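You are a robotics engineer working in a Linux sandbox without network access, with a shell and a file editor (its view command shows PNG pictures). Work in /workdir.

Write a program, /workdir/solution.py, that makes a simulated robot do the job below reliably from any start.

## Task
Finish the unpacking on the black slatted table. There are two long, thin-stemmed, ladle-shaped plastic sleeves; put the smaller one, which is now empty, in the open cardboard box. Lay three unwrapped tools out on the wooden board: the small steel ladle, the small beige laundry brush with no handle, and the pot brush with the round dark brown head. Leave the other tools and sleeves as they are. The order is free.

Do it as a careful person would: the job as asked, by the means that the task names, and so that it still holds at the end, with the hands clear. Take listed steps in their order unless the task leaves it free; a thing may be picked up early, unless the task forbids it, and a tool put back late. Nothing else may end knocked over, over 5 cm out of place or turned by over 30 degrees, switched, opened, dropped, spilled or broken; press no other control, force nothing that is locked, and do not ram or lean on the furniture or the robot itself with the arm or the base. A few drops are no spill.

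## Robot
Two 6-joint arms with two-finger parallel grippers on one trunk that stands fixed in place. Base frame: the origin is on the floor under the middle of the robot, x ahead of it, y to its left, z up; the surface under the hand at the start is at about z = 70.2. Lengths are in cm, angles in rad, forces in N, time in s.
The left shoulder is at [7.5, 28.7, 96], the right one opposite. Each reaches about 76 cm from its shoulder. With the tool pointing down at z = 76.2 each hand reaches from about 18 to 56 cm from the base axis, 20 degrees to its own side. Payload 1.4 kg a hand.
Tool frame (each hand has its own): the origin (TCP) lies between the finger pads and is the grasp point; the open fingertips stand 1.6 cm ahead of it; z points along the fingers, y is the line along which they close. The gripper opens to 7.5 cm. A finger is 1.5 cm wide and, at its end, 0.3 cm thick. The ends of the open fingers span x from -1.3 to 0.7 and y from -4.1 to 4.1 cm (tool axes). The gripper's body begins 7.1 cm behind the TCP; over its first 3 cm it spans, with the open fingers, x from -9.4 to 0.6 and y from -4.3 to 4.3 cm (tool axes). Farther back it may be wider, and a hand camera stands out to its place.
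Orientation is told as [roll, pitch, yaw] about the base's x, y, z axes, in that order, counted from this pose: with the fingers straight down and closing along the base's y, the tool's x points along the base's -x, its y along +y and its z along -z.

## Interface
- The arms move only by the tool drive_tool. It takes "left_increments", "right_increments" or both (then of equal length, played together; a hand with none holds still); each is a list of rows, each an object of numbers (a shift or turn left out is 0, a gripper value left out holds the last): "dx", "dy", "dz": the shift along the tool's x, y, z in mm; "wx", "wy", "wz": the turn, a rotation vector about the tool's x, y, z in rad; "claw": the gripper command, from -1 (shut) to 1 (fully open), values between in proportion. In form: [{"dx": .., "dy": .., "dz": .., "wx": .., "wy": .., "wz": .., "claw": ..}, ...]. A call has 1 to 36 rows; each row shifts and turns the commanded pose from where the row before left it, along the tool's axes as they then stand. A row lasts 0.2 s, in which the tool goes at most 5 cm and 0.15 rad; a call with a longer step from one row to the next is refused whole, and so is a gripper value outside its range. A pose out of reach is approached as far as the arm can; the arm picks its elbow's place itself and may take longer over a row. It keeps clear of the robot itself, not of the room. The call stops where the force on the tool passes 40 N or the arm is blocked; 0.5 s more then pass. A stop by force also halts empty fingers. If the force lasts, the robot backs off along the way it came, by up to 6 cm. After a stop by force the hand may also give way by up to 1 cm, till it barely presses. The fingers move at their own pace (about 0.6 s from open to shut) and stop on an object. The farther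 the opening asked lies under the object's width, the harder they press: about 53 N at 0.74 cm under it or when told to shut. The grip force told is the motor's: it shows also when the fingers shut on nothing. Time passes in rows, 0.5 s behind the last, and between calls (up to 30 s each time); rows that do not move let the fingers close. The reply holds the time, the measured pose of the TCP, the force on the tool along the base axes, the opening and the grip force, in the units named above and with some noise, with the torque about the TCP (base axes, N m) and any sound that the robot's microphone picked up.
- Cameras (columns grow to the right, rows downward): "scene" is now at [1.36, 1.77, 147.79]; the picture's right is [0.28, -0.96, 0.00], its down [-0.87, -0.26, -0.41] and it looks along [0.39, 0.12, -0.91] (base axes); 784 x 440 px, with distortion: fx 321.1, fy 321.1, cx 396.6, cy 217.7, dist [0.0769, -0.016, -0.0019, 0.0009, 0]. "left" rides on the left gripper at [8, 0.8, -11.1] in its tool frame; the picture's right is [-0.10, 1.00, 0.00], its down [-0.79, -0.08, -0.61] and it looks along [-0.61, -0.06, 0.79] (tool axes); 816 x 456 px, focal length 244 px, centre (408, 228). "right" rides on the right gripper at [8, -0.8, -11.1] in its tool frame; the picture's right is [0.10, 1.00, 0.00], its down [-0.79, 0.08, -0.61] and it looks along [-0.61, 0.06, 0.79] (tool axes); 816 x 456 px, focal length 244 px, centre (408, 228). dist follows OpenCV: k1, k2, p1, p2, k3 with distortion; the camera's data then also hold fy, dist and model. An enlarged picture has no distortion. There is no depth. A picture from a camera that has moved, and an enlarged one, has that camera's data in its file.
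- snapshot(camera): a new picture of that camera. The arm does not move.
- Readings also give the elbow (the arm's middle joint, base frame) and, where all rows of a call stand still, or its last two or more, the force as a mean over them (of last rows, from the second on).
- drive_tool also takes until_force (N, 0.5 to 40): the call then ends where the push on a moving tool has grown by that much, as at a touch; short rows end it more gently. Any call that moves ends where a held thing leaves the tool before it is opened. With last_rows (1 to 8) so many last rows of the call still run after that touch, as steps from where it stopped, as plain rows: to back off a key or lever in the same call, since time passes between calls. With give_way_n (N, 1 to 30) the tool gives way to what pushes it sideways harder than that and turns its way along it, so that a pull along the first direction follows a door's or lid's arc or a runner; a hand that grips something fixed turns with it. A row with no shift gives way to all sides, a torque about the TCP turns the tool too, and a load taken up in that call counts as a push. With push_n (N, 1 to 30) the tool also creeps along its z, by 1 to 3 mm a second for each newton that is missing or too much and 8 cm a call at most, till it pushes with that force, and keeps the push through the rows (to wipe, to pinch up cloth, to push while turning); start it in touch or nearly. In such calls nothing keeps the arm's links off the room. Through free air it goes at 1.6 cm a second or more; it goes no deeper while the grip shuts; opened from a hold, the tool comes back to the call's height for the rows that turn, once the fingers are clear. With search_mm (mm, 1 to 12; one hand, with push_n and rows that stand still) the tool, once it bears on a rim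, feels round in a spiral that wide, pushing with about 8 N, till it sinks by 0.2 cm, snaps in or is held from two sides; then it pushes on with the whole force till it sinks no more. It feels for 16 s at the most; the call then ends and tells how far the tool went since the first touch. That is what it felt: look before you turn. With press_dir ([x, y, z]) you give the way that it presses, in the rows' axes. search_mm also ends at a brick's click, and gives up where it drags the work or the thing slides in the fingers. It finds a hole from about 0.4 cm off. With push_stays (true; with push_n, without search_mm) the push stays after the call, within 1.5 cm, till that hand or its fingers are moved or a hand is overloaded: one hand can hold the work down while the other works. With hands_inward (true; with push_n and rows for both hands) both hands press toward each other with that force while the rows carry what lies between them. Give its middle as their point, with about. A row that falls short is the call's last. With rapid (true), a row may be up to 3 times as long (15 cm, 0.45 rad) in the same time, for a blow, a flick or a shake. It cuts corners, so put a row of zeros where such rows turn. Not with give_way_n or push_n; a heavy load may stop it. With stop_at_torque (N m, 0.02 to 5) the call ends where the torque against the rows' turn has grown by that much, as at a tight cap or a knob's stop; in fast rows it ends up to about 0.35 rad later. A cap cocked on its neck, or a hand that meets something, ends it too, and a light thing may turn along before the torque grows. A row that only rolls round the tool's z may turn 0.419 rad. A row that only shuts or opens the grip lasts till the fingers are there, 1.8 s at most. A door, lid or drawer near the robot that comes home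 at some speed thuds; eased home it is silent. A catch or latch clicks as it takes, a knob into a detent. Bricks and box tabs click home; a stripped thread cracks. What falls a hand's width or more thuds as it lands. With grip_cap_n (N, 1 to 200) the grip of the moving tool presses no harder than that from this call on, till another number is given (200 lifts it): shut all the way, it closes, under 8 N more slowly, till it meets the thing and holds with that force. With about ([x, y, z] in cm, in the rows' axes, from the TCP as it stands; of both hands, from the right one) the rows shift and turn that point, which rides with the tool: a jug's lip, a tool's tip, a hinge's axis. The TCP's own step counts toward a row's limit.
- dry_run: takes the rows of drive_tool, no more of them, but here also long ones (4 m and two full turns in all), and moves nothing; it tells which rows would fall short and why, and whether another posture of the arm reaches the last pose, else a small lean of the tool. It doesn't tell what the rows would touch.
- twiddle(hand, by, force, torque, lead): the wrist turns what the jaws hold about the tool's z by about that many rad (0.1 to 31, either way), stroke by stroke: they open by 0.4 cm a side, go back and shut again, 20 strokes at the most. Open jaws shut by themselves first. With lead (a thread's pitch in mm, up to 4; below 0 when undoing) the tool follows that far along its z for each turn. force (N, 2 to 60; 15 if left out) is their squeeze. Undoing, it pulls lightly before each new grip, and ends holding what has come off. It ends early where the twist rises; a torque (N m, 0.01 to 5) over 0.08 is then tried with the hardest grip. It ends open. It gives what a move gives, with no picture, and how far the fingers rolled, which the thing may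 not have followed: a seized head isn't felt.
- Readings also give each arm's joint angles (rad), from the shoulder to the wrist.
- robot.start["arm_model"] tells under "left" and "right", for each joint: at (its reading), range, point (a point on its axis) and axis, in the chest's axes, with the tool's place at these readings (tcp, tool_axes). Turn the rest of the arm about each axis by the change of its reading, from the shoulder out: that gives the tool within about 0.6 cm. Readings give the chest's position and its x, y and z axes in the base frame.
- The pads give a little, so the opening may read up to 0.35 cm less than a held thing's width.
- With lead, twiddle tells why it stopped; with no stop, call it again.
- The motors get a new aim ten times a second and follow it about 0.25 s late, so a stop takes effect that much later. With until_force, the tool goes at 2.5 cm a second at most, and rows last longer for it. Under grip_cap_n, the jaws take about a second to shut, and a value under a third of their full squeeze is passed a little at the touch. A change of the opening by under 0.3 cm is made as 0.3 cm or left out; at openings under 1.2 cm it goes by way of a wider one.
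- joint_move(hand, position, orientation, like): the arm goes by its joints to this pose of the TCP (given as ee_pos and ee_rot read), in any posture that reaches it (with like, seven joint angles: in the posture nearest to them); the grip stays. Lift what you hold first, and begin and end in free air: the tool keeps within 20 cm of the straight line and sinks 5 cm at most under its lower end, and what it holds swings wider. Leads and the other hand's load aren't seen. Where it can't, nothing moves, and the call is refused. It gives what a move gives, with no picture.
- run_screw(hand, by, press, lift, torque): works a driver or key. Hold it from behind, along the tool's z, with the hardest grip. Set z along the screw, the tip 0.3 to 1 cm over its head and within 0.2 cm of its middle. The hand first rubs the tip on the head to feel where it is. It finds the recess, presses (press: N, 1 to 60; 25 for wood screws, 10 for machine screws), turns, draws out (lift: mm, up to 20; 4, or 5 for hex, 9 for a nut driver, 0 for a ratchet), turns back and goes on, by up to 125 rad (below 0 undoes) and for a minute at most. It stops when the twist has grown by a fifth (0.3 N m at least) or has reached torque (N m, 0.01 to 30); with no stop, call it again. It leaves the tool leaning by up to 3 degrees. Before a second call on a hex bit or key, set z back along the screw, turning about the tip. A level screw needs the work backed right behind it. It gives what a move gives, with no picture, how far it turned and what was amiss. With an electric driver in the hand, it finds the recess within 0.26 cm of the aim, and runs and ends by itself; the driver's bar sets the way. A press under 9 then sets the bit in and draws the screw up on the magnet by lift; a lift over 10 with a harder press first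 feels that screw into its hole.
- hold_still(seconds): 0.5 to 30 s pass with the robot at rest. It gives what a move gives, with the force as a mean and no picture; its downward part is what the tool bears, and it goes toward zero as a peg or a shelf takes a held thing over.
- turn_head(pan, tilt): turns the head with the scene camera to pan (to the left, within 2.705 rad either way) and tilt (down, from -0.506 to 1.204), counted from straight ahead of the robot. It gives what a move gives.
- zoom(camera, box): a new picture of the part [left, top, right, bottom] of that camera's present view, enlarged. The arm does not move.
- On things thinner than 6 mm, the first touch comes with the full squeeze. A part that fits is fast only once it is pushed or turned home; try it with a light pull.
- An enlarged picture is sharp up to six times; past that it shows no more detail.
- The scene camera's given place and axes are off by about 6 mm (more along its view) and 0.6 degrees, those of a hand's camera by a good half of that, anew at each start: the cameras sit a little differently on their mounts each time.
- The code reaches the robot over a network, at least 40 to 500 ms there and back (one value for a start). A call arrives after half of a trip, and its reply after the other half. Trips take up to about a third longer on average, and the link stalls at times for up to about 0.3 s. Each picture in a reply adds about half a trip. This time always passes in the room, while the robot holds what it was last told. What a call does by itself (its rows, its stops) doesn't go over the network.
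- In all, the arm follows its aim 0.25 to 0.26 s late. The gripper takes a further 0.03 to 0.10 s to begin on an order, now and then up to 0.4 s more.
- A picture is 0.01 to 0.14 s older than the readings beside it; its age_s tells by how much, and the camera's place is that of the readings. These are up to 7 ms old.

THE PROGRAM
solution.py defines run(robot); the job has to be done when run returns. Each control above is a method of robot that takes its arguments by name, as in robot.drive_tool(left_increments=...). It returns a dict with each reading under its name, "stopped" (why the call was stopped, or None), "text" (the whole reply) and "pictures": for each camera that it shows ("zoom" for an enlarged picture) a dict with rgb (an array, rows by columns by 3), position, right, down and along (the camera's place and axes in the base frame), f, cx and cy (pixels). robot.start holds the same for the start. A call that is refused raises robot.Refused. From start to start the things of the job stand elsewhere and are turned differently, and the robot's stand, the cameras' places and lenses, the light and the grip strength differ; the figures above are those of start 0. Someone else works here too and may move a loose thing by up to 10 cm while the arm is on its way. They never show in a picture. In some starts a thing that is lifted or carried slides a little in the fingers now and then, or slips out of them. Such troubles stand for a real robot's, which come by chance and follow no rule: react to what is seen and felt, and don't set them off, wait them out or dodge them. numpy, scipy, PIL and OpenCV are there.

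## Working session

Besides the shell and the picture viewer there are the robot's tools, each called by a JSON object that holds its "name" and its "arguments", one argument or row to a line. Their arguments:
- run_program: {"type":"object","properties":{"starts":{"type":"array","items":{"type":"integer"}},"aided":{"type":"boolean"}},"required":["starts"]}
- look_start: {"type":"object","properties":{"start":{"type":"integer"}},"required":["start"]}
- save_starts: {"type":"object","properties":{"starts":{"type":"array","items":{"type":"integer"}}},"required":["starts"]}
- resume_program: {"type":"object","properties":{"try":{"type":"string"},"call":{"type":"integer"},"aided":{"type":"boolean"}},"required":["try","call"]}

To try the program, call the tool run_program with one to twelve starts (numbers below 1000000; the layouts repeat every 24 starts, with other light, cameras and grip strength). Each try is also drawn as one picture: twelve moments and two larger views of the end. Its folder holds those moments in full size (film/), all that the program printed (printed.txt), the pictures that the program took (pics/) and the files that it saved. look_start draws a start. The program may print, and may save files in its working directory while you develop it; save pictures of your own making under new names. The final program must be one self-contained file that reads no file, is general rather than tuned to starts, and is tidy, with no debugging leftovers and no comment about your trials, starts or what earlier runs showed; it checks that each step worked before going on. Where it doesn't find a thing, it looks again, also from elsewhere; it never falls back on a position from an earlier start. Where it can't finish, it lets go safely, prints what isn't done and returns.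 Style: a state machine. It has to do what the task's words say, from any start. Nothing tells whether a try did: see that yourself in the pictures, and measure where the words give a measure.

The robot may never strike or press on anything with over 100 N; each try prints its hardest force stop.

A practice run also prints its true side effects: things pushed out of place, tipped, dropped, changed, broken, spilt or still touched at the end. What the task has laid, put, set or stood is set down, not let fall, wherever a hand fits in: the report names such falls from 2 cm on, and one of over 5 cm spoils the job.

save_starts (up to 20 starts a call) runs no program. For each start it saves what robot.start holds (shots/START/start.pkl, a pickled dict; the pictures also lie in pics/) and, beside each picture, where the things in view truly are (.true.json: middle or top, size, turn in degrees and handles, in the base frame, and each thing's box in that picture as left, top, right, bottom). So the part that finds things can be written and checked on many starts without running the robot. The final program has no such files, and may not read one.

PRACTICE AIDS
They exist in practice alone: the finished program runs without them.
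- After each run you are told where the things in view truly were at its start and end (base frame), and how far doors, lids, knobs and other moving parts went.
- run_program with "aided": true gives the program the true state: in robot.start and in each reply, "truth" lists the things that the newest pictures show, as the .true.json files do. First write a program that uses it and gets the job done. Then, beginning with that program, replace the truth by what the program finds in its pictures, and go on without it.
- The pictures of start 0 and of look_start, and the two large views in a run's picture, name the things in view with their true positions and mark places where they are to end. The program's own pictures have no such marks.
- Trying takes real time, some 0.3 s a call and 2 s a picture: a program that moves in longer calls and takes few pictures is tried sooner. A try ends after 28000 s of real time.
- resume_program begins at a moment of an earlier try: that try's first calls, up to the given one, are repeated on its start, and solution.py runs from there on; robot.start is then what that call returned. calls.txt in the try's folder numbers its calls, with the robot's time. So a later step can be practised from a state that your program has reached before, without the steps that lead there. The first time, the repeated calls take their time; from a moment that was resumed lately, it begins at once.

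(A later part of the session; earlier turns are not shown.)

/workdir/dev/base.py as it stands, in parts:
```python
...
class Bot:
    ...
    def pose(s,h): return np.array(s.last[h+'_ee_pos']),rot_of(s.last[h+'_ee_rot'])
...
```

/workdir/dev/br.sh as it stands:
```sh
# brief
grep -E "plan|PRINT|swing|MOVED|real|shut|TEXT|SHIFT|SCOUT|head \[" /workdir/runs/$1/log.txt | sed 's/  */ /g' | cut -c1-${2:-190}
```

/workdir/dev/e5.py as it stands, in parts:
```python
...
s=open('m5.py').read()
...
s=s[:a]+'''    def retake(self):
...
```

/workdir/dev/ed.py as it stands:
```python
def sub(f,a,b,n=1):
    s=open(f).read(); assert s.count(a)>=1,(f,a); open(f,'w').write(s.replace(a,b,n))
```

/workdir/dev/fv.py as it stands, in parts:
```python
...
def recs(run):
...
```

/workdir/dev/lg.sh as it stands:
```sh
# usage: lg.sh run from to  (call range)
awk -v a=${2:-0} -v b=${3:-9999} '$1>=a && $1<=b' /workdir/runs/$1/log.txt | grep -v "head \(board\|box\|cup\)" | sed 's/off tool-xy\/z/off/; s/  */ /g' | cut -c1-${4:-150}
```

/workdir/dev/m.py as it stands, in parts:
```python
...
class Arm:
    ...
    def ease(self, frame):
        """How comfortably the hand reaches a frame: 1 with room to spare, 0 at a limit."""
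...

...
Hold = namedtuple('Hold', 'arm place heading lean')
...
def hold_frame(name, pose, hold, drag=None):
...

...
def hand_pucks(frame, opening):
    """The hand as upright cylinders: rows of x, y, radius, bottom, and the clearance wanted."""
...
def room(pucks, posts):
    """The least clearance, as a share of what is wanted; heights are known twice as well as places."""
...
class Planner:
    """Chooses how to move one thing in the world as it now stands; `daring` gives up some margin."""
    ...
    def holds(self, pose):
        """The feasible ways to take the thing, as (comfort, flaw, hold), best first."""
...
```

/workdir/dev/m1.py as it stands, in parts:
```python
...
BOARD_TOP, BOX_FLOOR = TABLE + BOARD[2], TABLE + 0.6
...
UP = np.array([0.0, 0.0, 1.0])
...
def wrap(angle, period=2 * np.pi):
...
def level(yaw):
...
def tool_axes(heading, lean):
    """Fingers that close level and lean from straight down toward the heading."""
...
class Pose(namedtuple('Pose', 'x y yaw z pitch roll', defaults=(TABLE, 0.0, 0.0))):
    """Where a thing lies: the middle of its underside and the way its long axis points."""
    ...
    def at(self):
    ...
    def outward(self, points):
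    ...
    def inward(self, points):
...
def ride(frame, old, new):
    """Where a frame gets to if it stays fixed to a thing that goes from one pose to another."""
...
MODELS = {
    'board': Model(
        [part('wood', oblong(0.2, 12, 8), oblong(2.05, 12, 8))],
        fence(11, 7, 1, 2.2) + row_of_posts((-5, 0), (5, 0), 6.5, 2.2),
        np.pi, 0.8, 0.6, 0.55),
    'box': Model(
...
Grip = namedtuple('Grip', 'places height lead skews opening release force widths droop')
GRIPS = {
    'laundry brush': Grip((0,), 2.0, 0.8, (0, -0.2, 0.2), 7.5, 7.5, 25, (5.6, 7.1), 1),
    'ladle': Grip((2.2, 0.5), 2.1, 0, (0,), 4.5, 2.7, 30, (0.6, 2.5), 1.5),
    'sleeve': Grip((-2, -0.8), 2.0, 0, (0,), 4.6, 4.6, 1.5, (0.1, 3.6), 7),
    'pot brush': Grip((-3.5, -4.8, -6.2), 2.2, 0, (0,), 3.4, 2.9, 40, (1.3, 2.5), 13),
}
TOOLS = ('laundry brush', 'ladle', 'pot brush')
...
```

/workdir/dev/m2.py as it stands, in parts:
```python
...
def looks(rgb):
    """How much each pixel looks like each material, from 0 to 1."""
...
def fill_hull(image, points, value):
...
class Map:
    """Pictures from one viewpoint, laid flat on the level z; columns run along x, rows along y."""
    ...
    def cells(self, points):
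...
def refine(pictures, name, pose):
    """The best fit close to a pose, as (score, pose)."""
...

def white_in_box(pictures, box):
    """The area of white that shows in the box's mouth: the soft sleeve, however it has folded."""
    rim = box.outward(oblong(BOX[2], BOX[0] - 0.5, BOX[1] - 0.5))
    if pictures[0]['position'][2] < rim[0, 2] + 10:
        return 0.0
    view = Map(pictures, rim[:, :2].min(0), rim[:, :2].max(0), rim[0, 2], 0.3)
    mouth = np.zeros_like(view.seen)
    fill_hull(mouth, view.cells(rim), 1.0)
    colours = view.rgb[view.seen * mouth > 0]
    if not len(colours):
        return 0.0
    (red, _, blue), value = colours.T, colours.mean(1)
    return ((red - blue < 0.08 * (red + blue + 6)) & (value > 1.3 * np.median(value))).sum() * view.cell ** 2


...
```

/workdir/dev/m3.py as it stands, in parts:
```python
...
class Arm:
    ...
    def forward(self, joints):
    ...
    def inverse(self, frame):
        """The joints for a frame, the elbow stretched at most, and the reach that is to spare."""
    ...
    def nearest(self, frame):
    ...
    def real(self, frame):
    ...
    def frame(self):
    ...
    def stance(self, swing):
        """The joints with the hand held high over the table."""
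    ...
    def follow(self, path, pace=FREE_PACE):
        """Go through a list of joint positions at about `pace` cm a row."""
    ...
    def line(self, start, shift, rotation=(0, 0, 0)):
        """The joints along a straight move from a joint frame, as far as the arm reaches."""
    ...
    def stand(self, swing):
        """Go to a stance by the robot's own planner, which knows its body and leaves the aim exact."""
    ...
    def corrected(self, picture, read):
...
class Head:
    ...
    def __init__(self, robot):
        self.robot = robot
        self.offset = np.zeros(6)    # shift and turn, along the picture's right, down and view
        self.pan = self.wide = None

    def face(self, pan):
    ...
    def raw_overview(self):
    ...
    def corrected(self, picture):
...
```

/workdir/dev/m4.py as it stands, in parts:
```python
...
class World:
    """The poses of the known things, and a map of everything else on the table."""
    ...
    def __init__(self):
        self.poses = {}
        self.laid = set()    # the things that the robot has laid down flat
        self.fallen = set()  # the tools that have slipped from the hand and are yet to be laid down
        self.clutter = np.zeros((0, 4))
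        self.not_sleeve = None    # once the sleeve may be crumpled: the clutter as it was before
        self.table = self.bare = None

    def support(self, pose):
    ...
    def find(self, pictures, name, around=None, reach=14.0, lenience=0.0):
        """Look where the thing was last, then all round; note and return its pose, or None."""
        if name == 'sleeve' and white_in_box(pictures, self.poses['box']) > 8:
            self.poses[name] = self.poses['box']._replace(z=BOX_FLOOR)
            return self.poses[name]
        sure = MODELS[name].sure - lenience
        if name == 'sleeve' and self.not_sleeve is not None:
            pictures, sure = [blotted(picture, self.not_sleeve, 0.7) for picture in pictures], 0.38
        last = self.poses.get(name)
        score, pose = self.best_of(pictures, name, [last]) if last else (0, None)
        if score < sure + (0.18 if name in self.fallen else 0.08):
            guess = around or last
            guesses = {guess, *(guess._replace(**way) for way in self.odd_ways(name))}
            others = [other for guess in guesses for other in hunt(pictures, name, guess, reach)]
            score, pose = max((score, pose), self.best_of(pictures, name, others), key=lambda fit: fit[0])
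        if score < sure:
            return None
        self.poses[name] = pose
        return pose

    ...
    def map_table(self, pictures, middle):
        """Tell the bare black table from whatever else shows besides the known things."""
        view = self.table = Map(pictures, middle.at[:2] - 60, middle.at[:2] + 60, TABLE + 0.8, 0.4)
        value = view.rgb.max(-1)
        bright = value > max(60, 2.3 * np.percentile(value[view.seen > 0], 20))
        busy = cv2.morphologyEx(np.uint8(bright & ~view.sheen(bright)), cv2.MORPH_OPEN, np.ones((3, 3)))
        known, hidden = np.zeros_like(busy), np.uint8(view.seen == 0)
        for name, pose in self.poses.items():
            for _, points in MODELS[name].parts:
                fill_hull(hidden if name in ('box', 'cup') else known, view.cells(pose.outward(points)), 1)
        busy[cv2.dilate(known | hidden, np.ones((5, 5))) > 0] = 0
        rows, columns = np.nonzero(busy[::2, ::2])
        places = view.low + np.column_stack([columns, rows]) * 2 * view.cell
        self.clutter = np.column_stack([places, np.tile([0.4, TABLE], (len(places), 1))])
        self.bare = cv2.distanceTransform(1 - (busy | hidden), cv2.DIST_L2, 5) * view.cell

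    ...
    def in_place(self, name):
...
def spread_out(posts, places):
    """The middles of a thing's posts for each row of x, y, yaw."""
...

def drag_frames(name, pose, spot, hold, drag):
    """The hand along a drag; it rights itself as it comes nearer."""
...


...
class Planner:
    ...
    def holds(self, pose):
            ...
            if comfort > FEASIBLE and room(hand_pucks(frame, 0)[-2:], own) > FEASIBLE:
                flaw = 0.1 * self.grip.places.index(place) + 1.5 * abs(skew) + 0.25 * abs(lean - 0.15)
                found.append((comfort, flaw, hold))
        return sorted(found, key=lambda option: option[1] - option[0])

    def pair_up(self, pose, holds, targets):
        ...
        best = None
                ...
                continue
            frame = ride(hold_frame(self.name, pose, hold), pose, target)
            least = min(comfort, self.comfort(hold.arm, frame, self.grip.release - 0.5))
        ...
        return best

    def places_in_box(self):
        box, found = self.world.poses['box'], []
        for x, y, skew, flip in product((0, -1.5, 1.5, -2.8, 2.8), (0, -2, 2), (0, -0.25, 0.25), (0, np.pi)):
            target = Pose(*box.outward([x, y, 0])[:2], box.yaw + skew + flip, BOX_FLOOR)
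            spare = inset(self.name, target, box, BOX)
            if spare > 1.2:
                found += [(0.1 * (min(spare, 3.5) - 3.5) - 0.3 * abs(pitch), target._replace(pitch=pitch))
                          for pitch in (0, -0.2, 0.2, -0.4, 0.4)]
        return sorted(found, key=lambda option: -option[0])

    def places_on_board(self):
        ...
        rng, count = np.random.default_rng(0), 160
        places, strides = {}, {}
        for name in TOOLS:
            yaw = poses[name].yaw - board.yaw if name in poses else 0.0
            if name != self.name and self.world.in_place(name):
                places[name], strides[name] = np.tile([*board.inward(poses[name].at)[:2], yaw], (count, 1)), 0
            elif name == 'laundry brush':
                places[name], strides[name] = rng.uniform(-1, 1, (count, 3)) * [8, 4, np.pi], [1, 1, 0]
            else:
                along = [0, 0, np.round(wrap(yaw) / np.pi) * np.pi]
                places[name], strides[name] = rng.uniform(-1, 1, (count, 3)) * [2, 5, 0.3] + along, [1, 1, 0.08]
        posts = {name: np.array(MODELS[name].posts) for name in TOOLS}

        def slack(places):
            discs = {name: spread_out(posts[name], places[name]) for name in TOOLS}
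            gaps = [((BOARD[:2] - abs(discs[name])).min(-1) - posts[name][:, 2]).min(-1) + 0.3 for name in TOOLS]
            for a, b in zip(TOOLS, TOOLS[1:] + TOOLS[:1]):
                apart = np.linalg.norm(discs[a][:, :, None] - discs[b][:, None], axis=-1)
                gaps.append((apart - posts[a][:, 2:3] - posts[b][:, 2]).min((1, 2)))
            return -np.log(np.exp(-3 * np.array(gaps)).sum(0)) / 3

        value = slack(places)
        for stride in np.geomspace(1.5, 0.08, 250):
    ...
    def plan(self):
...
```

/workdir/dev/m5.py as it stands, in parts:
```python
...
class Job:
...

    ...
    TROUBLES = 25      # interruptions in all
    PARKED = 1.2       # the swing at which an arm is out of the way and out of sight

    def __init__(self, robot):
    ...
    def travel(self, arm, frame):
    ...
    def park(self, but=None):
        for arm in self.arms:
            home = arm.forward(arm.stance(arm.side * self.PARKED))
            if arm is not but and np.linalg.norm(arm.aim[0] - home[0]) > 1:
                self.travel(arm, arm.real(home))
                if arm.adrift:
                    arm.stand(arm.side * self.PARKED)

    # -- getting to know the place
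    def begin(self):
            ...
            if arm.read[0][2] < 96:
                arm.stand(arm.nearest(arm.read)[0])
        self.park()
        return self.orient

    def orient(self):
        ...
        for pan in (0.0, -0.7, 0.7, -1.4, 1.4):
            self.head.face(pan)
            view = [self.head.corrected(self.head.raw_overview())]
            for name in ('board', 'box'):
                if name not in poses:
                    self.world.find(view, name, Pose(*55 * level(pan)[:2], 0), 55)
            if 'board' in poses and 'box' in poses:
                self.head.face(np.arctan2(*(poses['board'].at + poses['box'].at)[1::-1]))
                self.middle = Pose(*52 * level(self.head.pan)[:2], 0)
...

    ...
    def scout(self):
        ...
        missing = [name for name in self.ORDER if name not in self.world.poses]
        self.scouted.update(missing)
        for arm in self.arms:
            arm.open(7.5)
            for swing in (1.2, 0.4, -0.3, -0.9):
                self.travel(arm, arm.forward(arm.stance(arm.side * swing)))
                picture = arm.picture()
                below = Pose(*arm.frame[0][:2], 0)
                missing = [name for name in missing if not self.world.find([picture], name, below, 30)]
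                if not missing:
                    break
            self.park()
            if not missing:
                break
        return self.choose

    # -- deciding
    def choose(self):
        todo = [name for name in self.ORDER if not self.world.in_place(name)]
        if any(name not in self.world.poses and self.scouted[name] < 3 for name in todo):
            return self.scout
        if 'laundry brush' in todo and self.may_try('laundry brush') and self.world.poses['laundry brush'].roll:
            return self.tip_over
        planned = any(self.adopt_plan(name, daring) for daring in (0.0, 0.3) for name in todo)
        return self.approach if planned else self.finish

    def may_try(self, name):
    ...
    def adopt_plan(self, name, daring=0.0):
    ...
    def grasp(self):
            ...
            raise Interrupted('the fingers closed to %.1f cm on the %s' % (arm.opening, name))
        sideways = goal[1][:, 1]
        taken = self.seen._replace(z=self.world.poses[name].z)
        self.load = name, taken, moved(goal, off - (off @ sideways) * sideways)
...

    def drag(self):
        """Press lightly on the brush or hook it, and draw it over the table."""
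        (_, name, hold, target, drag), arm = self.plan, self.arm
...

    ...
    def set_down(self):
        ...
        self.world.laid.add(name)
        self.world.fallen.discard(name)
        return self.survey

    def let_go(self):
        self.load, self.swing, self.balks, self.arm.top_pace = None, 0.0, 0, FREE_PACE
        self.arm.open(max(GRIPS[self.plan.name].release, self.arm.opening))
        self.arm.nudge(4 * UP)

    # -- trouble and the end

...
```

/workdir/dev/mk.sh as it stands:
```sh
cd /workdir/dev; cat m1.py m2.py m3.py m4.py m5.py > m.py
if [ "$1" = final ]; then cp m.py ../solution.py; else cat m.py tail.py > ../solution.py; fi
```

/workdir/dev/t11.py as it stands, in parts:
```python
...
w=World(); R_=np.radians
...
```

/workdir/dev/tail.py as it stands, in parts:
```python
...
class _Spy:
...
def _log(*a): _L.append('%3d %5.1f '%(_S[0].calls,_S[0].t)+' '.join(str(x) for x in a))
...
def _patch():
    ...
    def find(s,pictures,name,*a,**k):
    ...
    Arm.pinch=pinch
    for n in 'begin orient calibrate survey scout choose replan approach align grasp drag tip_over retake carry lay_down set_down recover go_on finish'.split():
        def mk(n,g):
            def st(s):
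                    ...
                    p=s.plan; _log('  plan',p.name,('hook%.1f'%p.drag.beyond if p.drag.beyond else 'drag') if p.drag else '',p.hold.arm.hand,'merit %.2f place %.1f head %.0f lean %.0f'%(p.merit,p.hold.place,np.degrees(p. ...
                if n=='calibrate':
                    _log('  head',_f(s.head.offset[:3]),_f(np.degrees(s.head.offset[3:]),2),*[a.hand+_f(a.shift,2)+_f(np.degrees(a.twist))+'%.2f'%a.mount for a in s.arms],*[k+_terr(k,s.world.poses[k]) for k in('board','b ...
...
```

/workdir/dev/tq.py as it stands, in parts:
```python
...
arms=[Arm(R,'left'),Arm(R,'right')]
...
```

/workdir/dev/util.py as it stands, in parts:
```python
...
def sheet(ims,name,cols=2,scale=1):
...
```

View /workdir/pics/a.png

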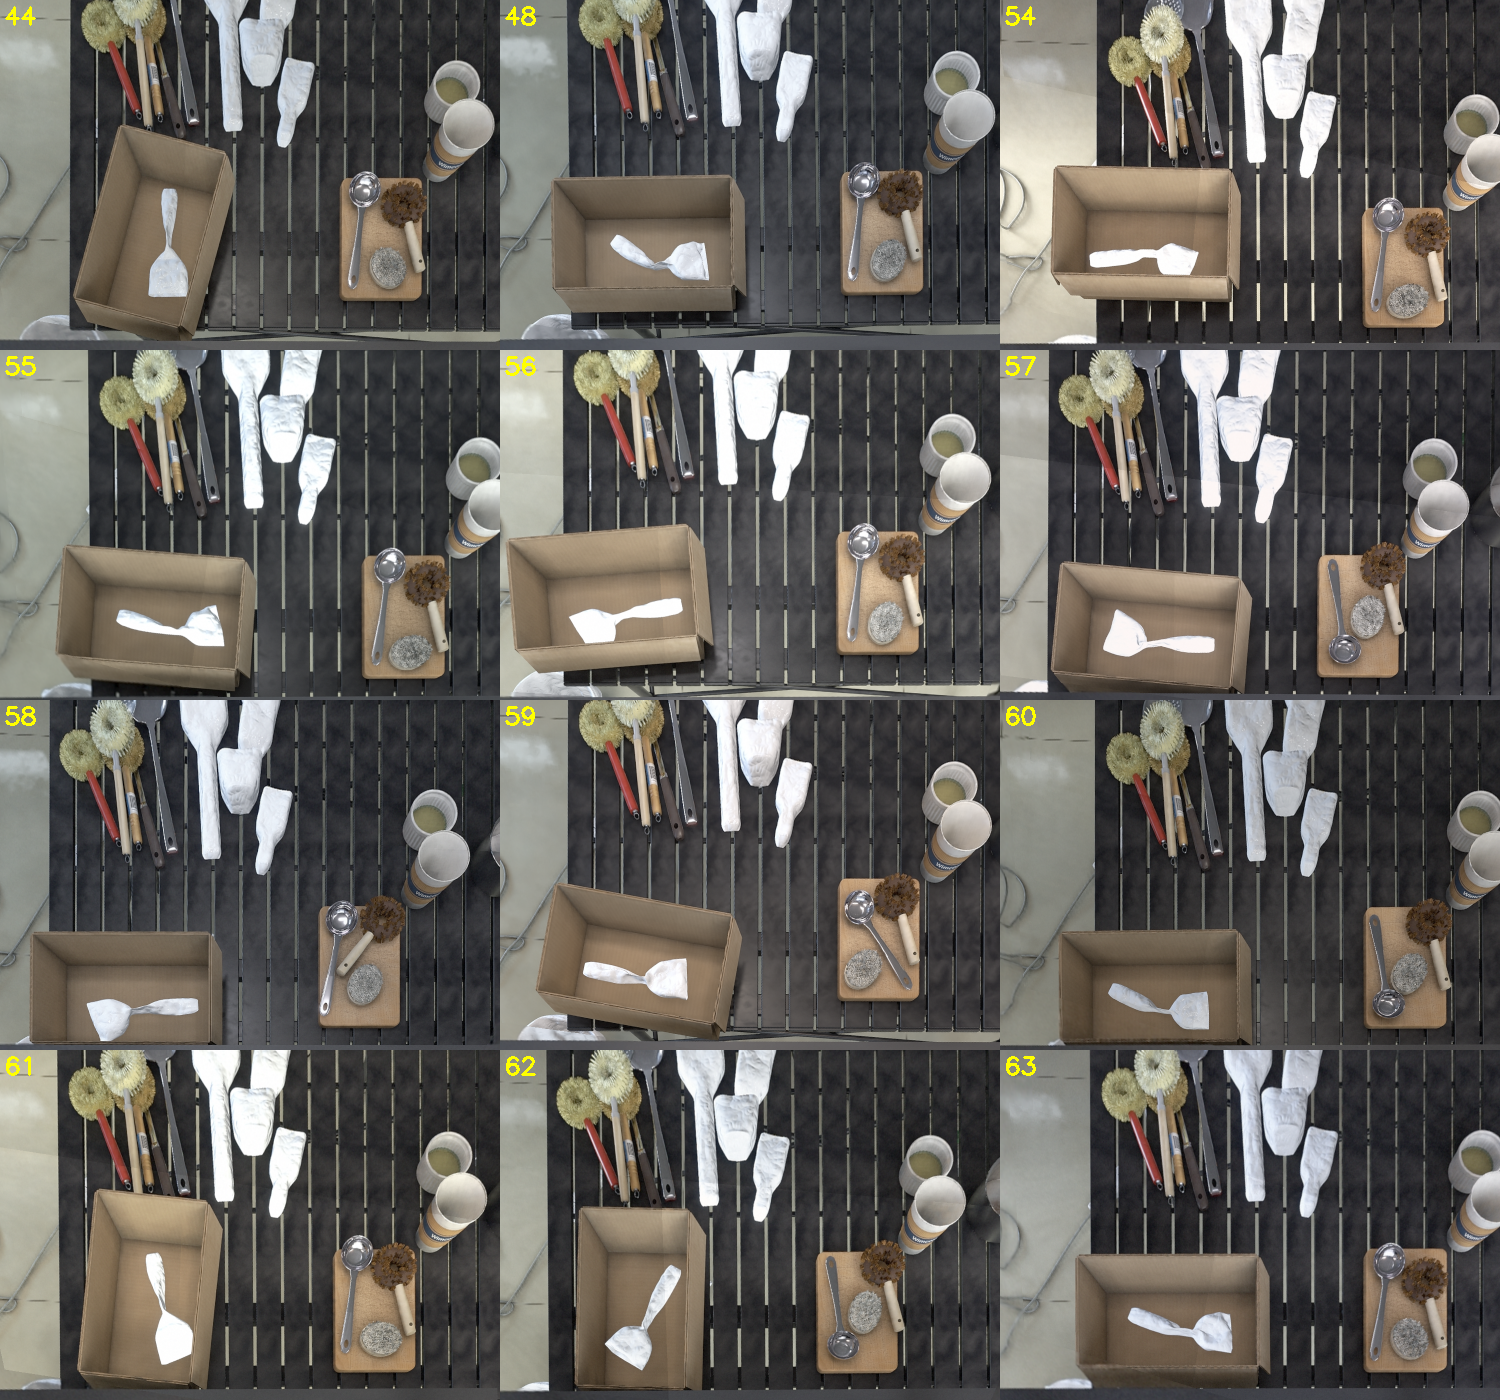

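```bash
cd /workdir/dev; sh lg.sh 050_start59 0 999 150 | awk '/plan pot/{p=1} p' | grep -v "find#.* head \(sleeve\|ladle\|laundry\)" | head -28; ls ../runs/050_start59/pics | grep left.png | tail -3; sh br.sh 050_start62 | head -20
```

```text
114 251.5 plan pot brush left merit 0.98 place -6.2 head 0 lean 54 -> [40.0 -11.0 0.0 70.2] cpu 0.8
114 251.5 APPROACH
116 265.3 ALIGN
117 266.5 settle [72.1 26.0 79.4] off [0.03 0.13 -0.17] rot [-0.2 0.1 0.1] lag [0.2 0.3 0.9]
118 266.5 fit#45 [77.0 26.8 14.2 72.0 16.2] err [-1.1 -0.4 -1.8]
121 271.3 settle [70.7 25.2 75.8] off [-0.29 0.08 -0.64] rot [0.0 0.4 -0.1] lag [-0.4 0.3 -0.8]
122 271.3 fit#46 [76.8 26.9 14.1 71.9 16.4] err [-1.4 -0.3 -1.9]
125 275.0 settle [70.4 25.3 75.6] off [0.03 0.06 0.08] rot [0.1 0.1 -0.1] lag [-0.2 0.2 -0.8]
125 275.0 GRASP
128 279.6 settle [70.4 25.3 72.2] off [-0.04 -0.09 0.11] rot [0.2 -0.2 0.1] lag [0.1 -0.1 0.7]
129 281.7 shut 1.88
129 281.7 CARRY
132 296.4 swing#47 [0.0 -6.2] true tilt 42
132 296.4 SET_DOWN
134 303.6 settle [33.4 -11.0 73.3] off [0.04 0.19 -0.18] rot [-0.3 -0.4 0.1] lag [0.1 0.0 0.4]
138 308.5 settle [33.4 -11.0 71.0] off [0.35 -0.33 0.93] rot [0.6 -1.2 -0.3] lag [1.5 -1.1 2.1]
141 312.9 SURVEY
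148 322.4 find#54 head pot brush [0.64] [41.2 -11.7 -2.0 70.2] err [0.0 0.2 0.0]
148 322.4 CHOOSE
148 322.4 plan pot brush right merit 0.99 place -3.5 head 0 lean 10 -> [42.5 -31.9 15.8 72.4] cpu 0.4
148 322.4 APPROACH
150 333.8 ALIGN
151 334.8 settle [37.8 -11.5 78.4] off [0.20 0.14 0.11] rot [-0.3 -0.6 -0.2] lag [0.3 0.1 0.4]
152 334.8 fit#55 [41.3 -12.2 -0.6 70.2 0.0] err [0.1 -0.4 1.4]
155 339.4 settle [37.8 -12.1 75.8] off [-0.17 -0.15 -0.20] rot [0.2 0.3 -0.2] lag [-0.1 0.1 -0.0]
156 339.4 fit#56 [41.4 -12.3 -0.8 70.2 0.1] err [0.2 -0.5 1.2]
159 343.2 settle [37.9 -12.3 75.8] off [-0.06 -0.02 -0.15] rot [0.0 0.2 -0.1] lag [-0.4 0.0 -0.5]
159 343.2 GRASP
139_left.png
143_left.png
155_left.png
 18 36.0 head [-0.2 -0.0 -0.4] [0.16 0.07 0.34] left[-0.24 0.00 -0.43][2.1 4.4 -1.9]-0.29 right[0.26 -0.14 -0.23][2.3 -0.7 -1.9]0.14 boarderr [0.7 -0.6 -0.2] boxerr [0.6 -0.3 0.0]
 23 36.0 plan laundry brush drag right merit 0.90 place 0.0 head -96 lean 28 -> [56.0 -21.0 105.3 70.2] cpu 1.0
 50 102.4 plan laundry brush right merit 0.95 place 0.0 head 180 lean 20 -> [34.4 -23.6 166.3 72.4] cpu 0.4
 64 125.8 shut 6.29
 65 128.3 PRINT Interrupted in carry: stopped in row 9 (right hand): the held thing left the tool; the commanded pose is now the measured one
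 74 138.4 plan laundry brush right merit 0.95 place 0.0 head 180 lean 20 -> [34.4 -23.6 166.3 72.4] cpu 0.4
 89 161.8 shut 6.27
105 182.8 plan ladle right merit 0.54 place 0.5 head 180 lean 10 -> [35.7 -18.6 -174.0 72.4] cpu 0.8
120 208.8 shut 1.53
134 231.7 plan sleeve left merit 0.41 place -2.0 head 0 lean 20 -> [35.3 18.5 -16.3 70.8] cpu 0.0
149 257.1 shut pinch 0.2 3.4
164 286.7 plan pot brush left merit 1.47 place -3.5 head 0 lean 41 -> [36.0 -7.0 0.0 70.2] cpu 4.1
177 314.6 shut 1.84
180 329.3 swing#65 [0.0 -3.5] true tilt 1
195 351.2 plan pot brush right merit 0.05 place -4.8 head 0 lean -10 -> [39.0 -28.6 14.0 72.4] cpu 1.0
206 373.4 shut 1.89
209 385.3 swing#75 [0.0 -4.8] true tilt 3
221 400.9 PRINT Done: the sleeve is in the box, the tools on the board.
221 400.9 real 961 s
```

```bash
cd /workdir/dev; cat > e10.py <<'E'
from ed import sub
sub('m4.py','''                flaw = 0.1 * self.grip.places.index(place) + 1.5 * abs(skew) + 0.25 * abs(lean - 0.15)
''','''                rank = self.grip.places.index(place)
                flaw = rank * (0.1 + 0.3 * rank * pose.pitch) + 1.5 * abs(skew) + 0.25 * abs(lean - 0.15)
''')
E
python3 e10.py; sh mk.sh; cat tq.py tp.py tpall.sh; ls ../runs | grep -E "start(16|40|64|88|112)$"
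```

```text
# offline planner from a run record: tq.py run find# name [x y yaw]
from fv import *
import time
def world_of(run,k):
    P,pic=recs(run); r=P[k]; w=World(); w.poses={n:Pose(*p) for n,p in r['poses'].items()}; w.poses[r['name']]=Pose(*r['found'])
    ps=[pic(p) for p in r['pics']]; mid=Pose(*52*level(np.arctan2(*ps[0]['along'][1::-1]))[:2],0); w.map_table(ps,mid); return w
class R:
    start={h+k:v for h in('left','right') for k,v in(('_ee_rot',[0,0,0]),('_ee_pos',[30,0,100]),('_opening',7.5),('_finger_force',0))}
arms=[Arm(R,'left'),Arm(R,'right')]
def show(p): return p and '%s %s merit %.2f place %.1f head %.0f lean %.0f -> %.1f %.1f %.0f %.1f'%(('hook%.1f'%p.drag.beyond if p.drag.beyond else 'drag') if p.drag else '',p.hold.arm.hand,p.merit,p.hold.place,np.degrees(p.hold.heading),np.degrees(p.hold.lean),p.target.x,p.target.y,np.degrees(wrap(p.target.yaw)),p.target.z)
if __name__=='__main__':
    w=world_of(sys.argv[1],int(sys.argv[2])); name=sys.argv[3]
    if len(sys.argv)>4: w.poses[name]=Pose(float(sys.argv[4]),float(sys.argv[5]),np.radians(float(sys.argv[6])))
    t=time.time(); print(w.poses[name],show(Planner(w,arms,name).plan()),'%.1fs'%(time.time()-t))
import sys,time,pickle,numpy as np
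from util import load,surveys
import m,tv
from m import *
def world_of(run):
    L=load(run); T=L[-1]['truth']; pics=[L[0]['pic']]+[e['pic'] for e in L if e['tag']=='tile']; cast=colour_cast(L[0]['pic']['rgb'])
    for p in pics: p['cast']=cast; p['clear']=np.full(p['rgb'].shape[:2],255,np.uint8); p['position']=np.array(p['position'])
    w=World()
    for n in tv.N: w.poses[n]=Pose(*tv.true(T,n))
    b=w.poses['board']; w.poses['cup']=Pose(b.x+15.5,b.y-12,0)
    return w,pics
class R: start=pickle.load(open('../shots/0/start.pkl','rb'))
def txt(p): return 'NONE' if not p else '%s%s %.2f x%.1f l%.0f>(%.0f,%.0f,%.0f)'%('D' if p.drag else '',p.hold.arm.hand[0],p.merit,p.hold.place,np.degrees(p.hold.lean),p.target.x,p.target.y,np.degrees(wrap(p.target.yaw)))
if __name__=='__main__':
  for run in surveys():
    k=run.split('start')[1]
    if k=='1' or len(sys.argv)>1 and k not in sys.argv[1:]: continue
    w,pics=world_of(run); arms=[Arm(R,'left'),Arm(R,'right')]; t=time.time(); out=k.ljust(3)
    true=dict(w.poses); hands={}
    for n in w.poses: w.poses[n]=refine(pics,n,w.poses[n])[1]
    e=np.mean([w.poses[n].at-true[n].at for n in('sleeve','laundry brush','pot brush')],0)
    w.map_table(pics,Pose(52,-5,0)); w.poses=true; w.clutter[:,:2]-=e[:2]; w.table.low=w.table.low-e[:2]
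    for n in Job.ORDER:
        for i in range(3):
            p=Planner(w,arms,n).plan(); out+=txt(p)+' '
            if not p: break
            fr=ride(hold_frame(n,w.poses[n],p.hold),w.poses[n],p.target); hands[n]=hand_pucks(fr,GRIPS[n].release)
            w.poses[n]=p.target
            if w.in_place(n): break
        out+='| '
    b=w.poses['board']; im=np.full((220,300,3),40,np.uint8); px=lambda q:tuple(np.round(b.inward([q[0],q[1],0])[:2]*[10,-10]+[150,110]).astype(int).tolist())
    cv2.rectangle(im,(30,30),(270,190),(150,110,70),-1)
    for n,c in zip(TOOLS,((230,230,200),(160,160,255),(90,40,20))):
        for q in posts_of(n,w.poses[n]): cv2.circle(im,px(q),int(q[2]*10),c,-1)
        for q in hands.get(n,np.zeros((0,5)))[:4]: cv2.circle(im,px(q),int(q[2]*10),(255,0,0),1)
    cv2.putText(im,k,(2,16),0,.6,(255,255,255)); np.save('/tmp/lay%02d.npy'%int(k),im)
    print(out,'%.0fs'%(time.time()-t),flush=True)
export OMP_NUM_THREADS=1; rm -f /tmp/lay*.npy
python tp.py $1 > o1.txt 2>&1 & python tp.py $2 > o2.txt 2>&1; wait; cat o1.txt o2.txt
python -c "
import glob,numpy as np,util
util.sheet([np.load(f) for f in sorted(glob.glob('/tmp/lay*.npy'))],'a',4)"
```

{"name": "run_program", "arguments": {
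  "starts": [64]
}}

```text
start 64: the simulator could not run this start; take another
```

```bash
cd /workdir/dev; grep find ../runs/041_start1/log.txt | cut -c1-120; cat > t21.py <<'E'
from fv import *
P,pic=recs('041_start1'); ims=[]
true=Pose(48.7,-76.2,np.radians(-128))
for k in (1,2):
    p=pic(P[k]['pics'][0]); s,f=refine([p],'box',true); print(s,f)
    v=Map([p],true.at[:2]-32,true.at[:2]+32,76,.15); im=np.uint8(255*(np.clip(v.rgb,0,255)/255)**.7); w=np.uint8(np.dstack([v.looks['wood']*255]*3))
    for _,pts in MODELS['box'].parts: cv2.polylines(w,[cv2.convexHull(np.round(v.cells(true.outward(pts))).astype(np.int32))],True,(0,255,0),1)
    ims+=[im,w]
sheet(ims,'a',4,.9)
E
python3 t21.py
```

```text
  4   9.1   find#0 head board [0.85] [76.3 -35.9 135.4 70.2] err [-0.1 0.9 0.4]
  4   9.1   find#1 head box [0.08] None 
  6  15.0   find#2 head box [0.37] None 
  8  20.2   find#3 head box [0.06] None 
 10  25.5   find#4 head box [0.23] None 
 12  32.0   find#5 head box [0.03] None 
0.5755392909049988 Pose(x=np.float64(47.95), y=np.float64(-75.45), yaw=np.float64(-2.234021442552742), z=70.2, pitch=0.0, roll=0.0)
0.44223737716674805 Pose(x=np.float64(48.85), y=np.float64(-75.45), yaw=np.float64(-2.251474735072685), z=70.2, pitch=0.0, roll=0.0)
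```

View /workdir/pics/a.png

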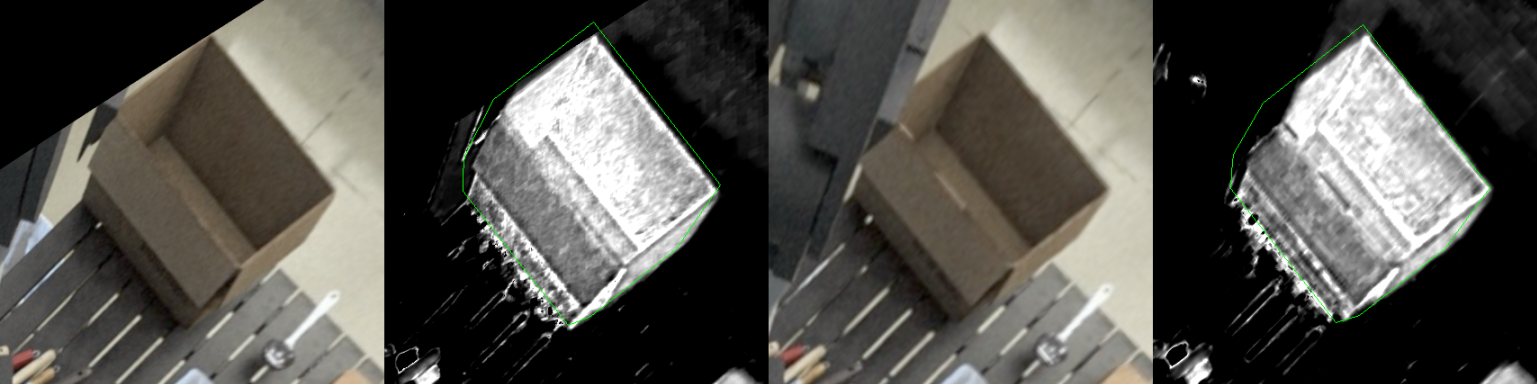

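```bash
cd /workdir/dev; cat > t22.py <<'E'
from t11 import *
arm=arms[1]; R_=np.radians
pl=Planner(w,arms,'sleeve'); box=w.poses['box']; pose=w.poses['sleeve']
print([(round(c,2),h.place,round(np.degrees(h.heading)),round(np.degrees(h.lean))) for c,f,h in pl.holds(pose)[:8]])
for lift in (0,1.5,3,4.5):
    out=[]
    for x,y,flip,skew,roll,lean in product((0,-2.8,2.8),(0,1,2,3,4,-1,-2,-3,-4),(0,np.pi),(0,-.25,.25),np.arange(-.7,.71,.1),(0,.17)):
        t=Pose(*box.outward([x,y,0])[:2],box.yaw+flip+skew,BOX_FLOOR+lift,0,roll)
        f=ride(hold_frame('sleeve',pose,Hold(arm,-2,np.pi,lean)),pose,t); e=arm.ease(f)
        if e<-.3: continue
        r=room(hand_pucks(f,4.1),pl.posts); out.append((round(min(e,r),2),x,y,round(flip),skew,round(roll,1),lean,round(e,2),round(r,2)))
    print('lift',lift,*sorted(out,reverse=True)[:3],sep='\n')
pl=Planner(w,arms,'ladle'); pose=w.poses['ladle']
for place,skew in product((2.2,3),(0,.2,.35,.5)):
    print(place,skew,[(l,round(arm.ease(f),2),round(room(hand_pucks(f,4.5),pl.posts),2)) for l in (46,50,54,58) for f in [hold_frame('ladle',pose,Hold(arm,place,np.pi+skew,R_(l)))]])
# reach model
for lean in (41,46,50,54):
    row=[]
    for off in (0,15,30,45,60,90):
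        d=40
        while arm.ease((arm.shoulder*[1,1,0]+[d,0,BOARD_TOP+2.1],tool_axes(R_(off),R_(lean))))>0.0 or d<50: d+=.25
        row.append(d)
    print(lean,row)
E
python3 t22.py 2>&1 | sed 's/np.float64//g'
```

```text
[((0.93), -0.8, 180, 0), ((0.76), -0.8, 180, 10), ((0.63), -0.8, 180, 20), ((0.55), -0.8, 180, 28), ((0.52), -0.8, 180, -10), ((0.49), -0.8, 180, 35), ((0.46), -0.8, 180, 41), ((0.19), -2, 180, -10)]
lift
0
((0.28), 2.8, 4, 0, -0.25, (0.6), 0.17, (0.45), (0.28))
((0.28), 0, 4, 0, -0.25, (0.6), 0.17, (0.59), (0.28))
((0.25), 2.8, 3, 0, -0.25, (0.6), 0, (0.51), (0.25))
lift
1.5
((0.28), 2.8, 4, 0, -0.25, (0.6), 0.17, (0.48), (0.28))
((0.28), 0, 4, 0, -0.25, (0.6), 0.17, (0.62), (0.28))
((0.25), 2.8, 3, 0, -0.25, (0.6), 0, (0.55), (0.25))
lift
3
((0.5), 0, 2, 0, -0.25, (0.5), 0.17, (0.51), (0.5))
((0.43), 0, 3, 0, 0, (0.5), 0, (0.44), (0.43))
((0.4), -2.8, 3, 0, 0, (0.5), 0.17, (0.52), (0.4))
lift
4.5
((0.71), 2.8, 4, 0, 0, (0.6), 0, (0.91), (0.71))
((0.7), 0, 4, 0, 0, (0.6), 0, 1.0, (0.7))
((0.63), 0, 4, 0, -0.25, (0.6), 0.17, (0.63), (0.95))
2.2 0 [(46, (-1.39), (-0.67)), (50, (-0.8), (-0.7)), (54, (-0.26), (-0.7)), (58, (0.23), (-0.67))]
2.2 0.2 [(46, (-0.98), (-0.69)), (50, (-0.36), (-0.66)), (54, (0.21), (-0.62)), (58, (0.72), (-0.64))]
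2.2 0.35 [(46, (-0.85), (-0.73)), (50, (-0.22), (-0.67)), (54, (0.36), (-0.66)), (58, (0.88), (-0.72))]
2.2 0.5 [(46, (-0.87), (-0.42)), (50, (-0.24), (-0.35)), (54, (0.34), (-0.3)), (58, (0.86), (-0.4))]
3 0 [(46, (-1.04), (-0.57)), (50, (-0.45), (-0.56)), (54, (0.09), (-0.6)), (58, (0.57), (-0.62))]
3 0.2 [(46, (-0.62), (-0.59)), (50, (-0.0), (-0.56)), (54, (0.57), (-0.52)), (58, 1.0, (-0.47))]
3 0.35 [(46, (-0.49), (-0.41)), (50, (0.15), (-0.34)), (54, (0.72), (-0.29)), (58, 1.0, (-0.4))]
3 0.5 [(46, (-0.5), (-0.4)), (50, (0.13), (-0.44)), (54, (0.71), (-0.47)), (58, 1.0, (-0.49))]
41 [66.25, 65.75, 64.5, 62.5, 59.5, 52.25]
46 [68.0, 67.5, 66.0, 63.75, 60.25, 51.5]
50 [69.25, 68.75, 67.25, 64.75, 61.0, 50.75]
54 [70.5, 70.0, 68.25, 65.75, 61.5, 50.0]
```

```bash
cd /workdir/dev; cat > e11.py <<'E'
from ed import sub
sub('m1.py',"'ladle': Grip((2.2, 0.5), 2.1, 0, (0,), 4.5,","'ladle': Grip((2.2, 0.5), 2.1, 0, (0, -0.25, 0.25), 4.5,")
# ---- world
sub('m4.py','''        self.not_sleeve = None    # once the sleeve may be crumpled: the clutter as it was before
''','''        self.not_sleeve = None    # once the sleeve may be crumpled: the clutter as it was before
        self.boxed = False        # whether the hand has seen the sleeve lying in the box
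''')
sub('m4.py',"if name == 'sleeve' and white_in_box(pictures, self.poses['box']) > 8:","if name == 'sleeve' and (self.boxed or shows_in_box(pictures, self.poses['box'])):")
sub('m2.py','''def white_in_box(pictures, box):
    """The area of white that shows in the box's mouth: the soft sleeve, however it has folded."""''','''def shows_in_box(pictures, box):
    """Whether white shows in the box's mouth: the soft sleeve, however it has folded."""''')
sub('m2.py','''rim[0, 2] + 10:
        return 0.0''','''rim[0, 2] + 10:
        return False''')
sub('m2.py','''    if not len(colours):
        return 0.0''','''    if not len(colours):
        return False''')
sub('m2.py','''    return ((red - blue < 0.08 * (red + blue + 6)) & (value > 1.3 * np.median(value))).sum() * view.cell ** 2
''','''    white = (red - blue < 0.08 * (red + blue + 6)) & (value > 1.3 * np.median(value))
    return white.sum() * view.cell ** 2 > 8
''')
sub('m4.py','''        known, hidden = np.zeros_like(busy), np.uint8(view.seen == 0)
''','''        known, top, hidden = np.zeros_like(busy), np.zeros_like(busy), np.uint8(view.seen == 0)
        _, patches, sizes, _ = cv2.connectedComponentsWithStats(1 - (busy | hidden), connectivity=4)
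        wide = (patches > 0) & (sizes[patches, cv2.CC_STAT_AREA] * view.cell ** 2 > 60)
        fill_hull(top, np.argwhere(wide)[:, ::-1], 1)    # what is bright outside it is the floor
''')
sub('m4.py',"np.nonzero(busy[::2, ::2])","np.nonzero((busy & top)[::2, ::2])")
# ---- planner
sub('m4.py','''def drag_frames(''','''def squared(hold):
    """The hold once the closing fingers have turned the thing square to them."""
    return hold._replace(heading=hold.heading - wrap(hold.heading, np.pi))


def drag_frames(''')
sub('m4.py',"frame = ride(hold_frame(self.name, pose, hold), pose, target)","frame = ride(hold_frame(self.name, pose, squared(hold)), pose, target)")
sub('m4.py','''        box, found = self.world.poses['box'], []
        for x, y, skew, flip in product((0, -1.5, 1.5, -2.8, 2.8), (0, -2, 2), (0, -0.25, 0.25), (0, np.pi)):
''','''        """Places for the sleeve; tilting it lets the hand lean clear of the walls."""
        box, found = self.world.poses['box'], []
        tilts = [(pitch, 0) for pitch in (0, -0.2, 0.2, -0.4, 0.4)] + [(0, roll) for roll in (-0.5, 0.5, -0.6, 0.6)]
        for x, y, skew, flip in product((0, -1.5, 1.5, -2.8, 2.8), (0, -2, 2, -3.5, 3.5), (0, -0.25, 0.25), (0, np.pi)):
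''')
sub('m4.py','''                found += [(0.1 * (min(spare, 3.5) - 3.5) - 0.3 * abs(pitch), target._replace(pitch=pitch))
                          for pitch in (0, -0.2, 0.2, -0.4, 0.4)]
''','''                found += [(0.1 * (min(spare, 3.5) - 3.5) - 0.3 * abs(pitch) - 1.5 * abs(roll),
                           target._replace(pitch=pitch, roll=roll)) for pitch, roll in tilts]
''')
sub('m4.py','''        places, strides = {}, {}
        for name in TOOLS:
            yaw = poses[name].yaw - board.yaw if name in poses else 0.0
            if name != self.name and self.world.in_place(name):
                places[name], strides[name] = np.tile([*board.inward(poses[name].at)[:2], yaw], (count, 1)), 0
            elif name == 'laundry brush':
                places[name], strides[name] = rng.uniform(-1, 1, (count, 3)) * [8, 4, np.pi], [1, 1, 0]
            else:
                along = [0, 0, np.round(wrap(yaw) / np.pi) * np.pi]
''','''        places, strides, away = {}, {}, np.arctan2(board.y, board.x) - board.yaw
        for name in TOOLS:
            yaw = poses[name].yaw - board.yaw if name in poses else away
            if name != self.name and self.world.in_place(name):
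                places[name], strides[name] = np.tile([*board.inward(poses[name].at)[:2], yaw], (count, 1)), 0
            elif name == 'laundry brush':
                places[name], strides[name] = rng.uniform(-1, 1, (count, 3)) * [8, 4, np.pi], [1, 1, 0]
            else:
                along = [0, 0, np.round(wrap(away if name == 'pot brush' else yaw) / np.pi) * np.pi]
''')
sub('m4.py','''        posts = {name: np.array(MODELS[name].posts) for name in TOOLS}

        def slack(places):
''','''        posts = {name: np.array(MODELS[name].posts) for name in TOOLS}
        shoulders = board.inward([arm.shoulder for arm in self.arms])[:, :2]

        def reach_to_spare(name, places):
            """Roughly: by how much the wrist stays within reach with the hand leaning far."""
            sides = (-1,) if name == 'pot brush' else (-1, 1)
            wrists = spread_out(np.array([(GRIPS[name].places[0] + 13.5 * side, 0) for side in sides]), places)
            return 55.5 - np.linalg.norm(wrists[:, :, None] - shoulders, axis=-1).min((1, 2))

        def slack(places):
''')
sub('m4.py','''            for a, b in zip(TOOLS, TOOLS[1:] + TOOLS[:1]):
''','''            gaps += [reach_to_spare(name, places[name]) for name in TOOLS if strides[name]]
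            for a, b in zip(TOOLS, TOOLS[1:] + TOOLS[:1]):
''')
# ---- job
sub('m5.py','''        for arm in self.arms:
            home = arm.forward(arm.stance(arm.side * self.PARKED))
            if arm is not but and np.linalg.norm(arm.aim[0] - home[0]) > 1:
                self.travel(arm, arm.real(home))
                if arm.adrift:
                    arm.stand(arm.side * self.PARKED)
''','''        """Swing the arms out of the way and out of the head's sight."""
        for arm in self.arms:
            swing = arm.side * max(1.2, arm.side * self.head.pan + 0.85)
            home = arm.forward(arm.stance(swing))
            if arm is not but and np.linalg.norm(arm.aim[0] - home[0]) > 1:
                self.travel(arm, arm.real(home))
                if arm.adrift:
                    arm.stand(swing)
''')
sub('m5.py','''    PARKED = 1.2       # the swing at which an arm is out of the way and out of sight
''','''    SCOUTS = 4         # searches for any one thing
''')
sub('m3.py',"        self.pan = self.wide = None\n","        self.pan, self.wide = 0.0, None\n")
sub('m5.py','''                arm.stand(arm.nearest(arm.read)[0])
        self.park()
''','''                arm.stand(arm.nearest(arm.read)[0])
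''')
sub('m5.py','''            self.head.face(pan)
            view = [self.head.corrected(self.head.raw_overview())]
            for name in ('board', 'box'):
                if name not in poses:
                    self.world.find(view, name, Pose(*55 * level(pan)[:2], 0), 55)
''','''            self.head.face(pan)
            self.park()
            view = [self.head.corrected(self.head.raw_overview())]
            for name, (distance, reach) in product(('board', 'box'), ((55, 55), (85, 35))):
                if name not in poses:
                    self.world.find(view, name, Pose(*distance * level(pan)[:2], 0), reach)
''')
sub('m5.py','''            for swing in (1.2, 0.4, -0.3, -0.9):
                self.travel(arm, arm.forward(arm.stance(arm.side * swing)))
                picture = arm.picture()
                below = Pose(*arm.frame[0][:2], 0)
                missing = [name for name in missing if not self.world.find([picture], name, below, 30)]
                if not missing:
                    break
            self.park()
            if not missing:
                break
        return self.choose
''','''            for swing, lean in product((1.2, 0.4, -0.3, -0.9), (0.3, -0.35)):
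                heading = arm.side * swing
                self.travel(arm, (arm.shoulder + (35 + 15 * lean) * level(heading), tool_axes(heading, lean)))
                picture = arm.picture()
                below = Pose(*(arm.frame[0] + 30 * lean * level(heading))[:2], 0)
                if [name for name in missing if self.world.find([picture], name, below, 25)]:
                    return self.choose
            self.park()
        return self.choose
''')
sub('m5.py','''        self.scouted.update(missing)
        for arm in self.arms:
''','''        self.scouted.update(missing)
        for arm in sorted(self.arms, key=lambda arm: -arm.side * self.head.pan):
''')
sub('m5.py','''        if any(name not in self.world.poses and self.scouted[name] < 3 for name in todo):
            return self.scout
''','')
sub('m5.py','''        planned = any(self.adopt_plan(name, daring) for daring in (0.0, 0.3) for name in todo)
        return self.approach if planned else self.finish
''','''        if any(self.adopt_plan(name, daring) for daring in (0.0, 0.3) for name in todo):
            return self.approach
        lost = any(name not in self.world.poses and self.scouted[name] < self.SCOUTS for name in todo)
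        return self.scout if lost else self.finish
''')
sub('m5.py','''        sideways = goal[1][:, 1]
''','''        self.square_up()
        sideways = goal[1][:, 1]
''')
sub('m5.py','''    def drag(self):
        """Press lightly''','''    def square_up(self):
        """Note that the closing fingers have turned the thing square to them."""
        hold, gripped = squared(self.plan.hold), [self.plan.hold.place, 0, 0]
        turned = self.seen._replace(yaw=self.seen.yaw + self.plan.hold.heading - hold.heading)
        x, y, _ = turned.at + self.seen.outward(gripped) - turned.outward(gripped)
        self.seen, self.plan = turned._replace(x=x, y=y), self.plan._replace(hold=hold)

    def drag(self):
        """Press lightly''')
sub('m5.py','''        self.world.fallen.discard(name)
        return self.survey
''','''        self.world.fallen.discard(name)
        return self.look_in_box if self.plan.target.z == BOX_FLOOR else self.survey

    def look_in_box(self):
        """See from above that the sleeve stayed behind, since the box's wall may hide it from the head."""
        self.arm.follow(self.arm.line(self.arm.aim, 16 * UP))
        self.world.boxed = shows_in_box([self.arm.picture()], self.world.poses['box'])
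        return self.survey
''')
sub('tail.py',"set_down recover","set_down look_in_box recover")
sub('tail.py',"                if n=='calibrate':","                if n=='look_in_box': _log('  boxed',s.world.boxed)\n                if n=='calibrate':")
E
python3 e11.py; sh mk.sh; python3 - <<'E'
import sys; sys.path.insert(0,'/workdir/dev')
from tq import *
for a in arms:
  for swing, lean in product((1.2, 0.4, -0.3, -0.9), (0.3, -0.35)):
    h=a.side*swing; f=(a.shoulder + (35 + 15 * lean) * level(h), tool_axes(h, lean)); print(a.hand,swing,lean,np.round(f[0]),round(a.ease(f),2),np.round(a.inverse(f)[0],2),round(room(hand_pucks(f,7.5),World.ROBOT),2))
  break
E
python3 t11.py | head
```

```text
left 1.2 0.3 [20. 67. 96.] 1.0 [ 1.2   0.36  1.46  1.01 -0.    0.  ] 21.49
left 1.2 -0.35 [17. 58. 96.] -1.08 [ 1.2   0.6   1.24  1.65 -0.   -0.  ] 5.91
left 0.4 0.3 [42. 45. 96.] 1.0 [ 0.4   0.36  1.46  1.01  0.   -0.  ] 21.49
left 0.4 -0.35 [33. 42. 96.] -1.08 [ 0.4   0.6   1.24  1.65 -0.   -0.  ] 5.91
left -0.3 0.3 [44. 18. 96.] 1.0 [-0.3   0.36  1.46  1.01 -0.   -0.  ] 21.49
left -0.3 -0.35 [34. 21. 96.] -1.08 [-0.3   0.6   1.24  1.65  0.    0.  ] 5.91
left -0.9 0.3 [31. -1. 96.] 1.0 [-0.9   0.36  1.46  1.01 -0.    0.  ] 10.29
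left -0.9 -0.35 [24.  7. 96.] -1.08 [-0.9   0.6   1.24  1.65 -0.   -0.  ] 5.46
laundry brush 21 drag right merit 0.93 place 0.0 head 0 lean 20 -> 50.0 -15.0 15 70.2 2.0
laundry brush 26 drag right merit 0.93 place 0.0 head 6 lean 20 -> 50.0 -11.0 15 70.2 2.0
laundry brush 35  right merit 0.34 place 0.0 head 0 lean 50 -> 73.5 -31.6 14 72.4 0.6
ladle 0 None 0.6
sleeve 8  right merit -0.83 place -0.8 head 180 lean 0 -> 52.4 -77.2 -128 70.8 2.1
pot brush 17  right merit 0.78 place -3.5 head 180 lean -20 -> 58.0 -13.0 -45 70.2 6.5
pot brush 49  right merit 0.63 place -3.5 head 0 lean 50 -> 74.2 -41.9 -31 72.4 0.8
ladle 3.5 169 56 -0.25 -0.39 0 [-0.28  1.61  0.38  0.31 -0.58  0.46]
ladle 3.5 191 48 -0.08 -0.45 1 [-0.35  1.58  0.38  0.35 -0.18  0.17]
ladle 3.5 191 52 0.51 -0.51 1 [-0.35  1.48  0.63  0.13 -0.2   0.16]
```

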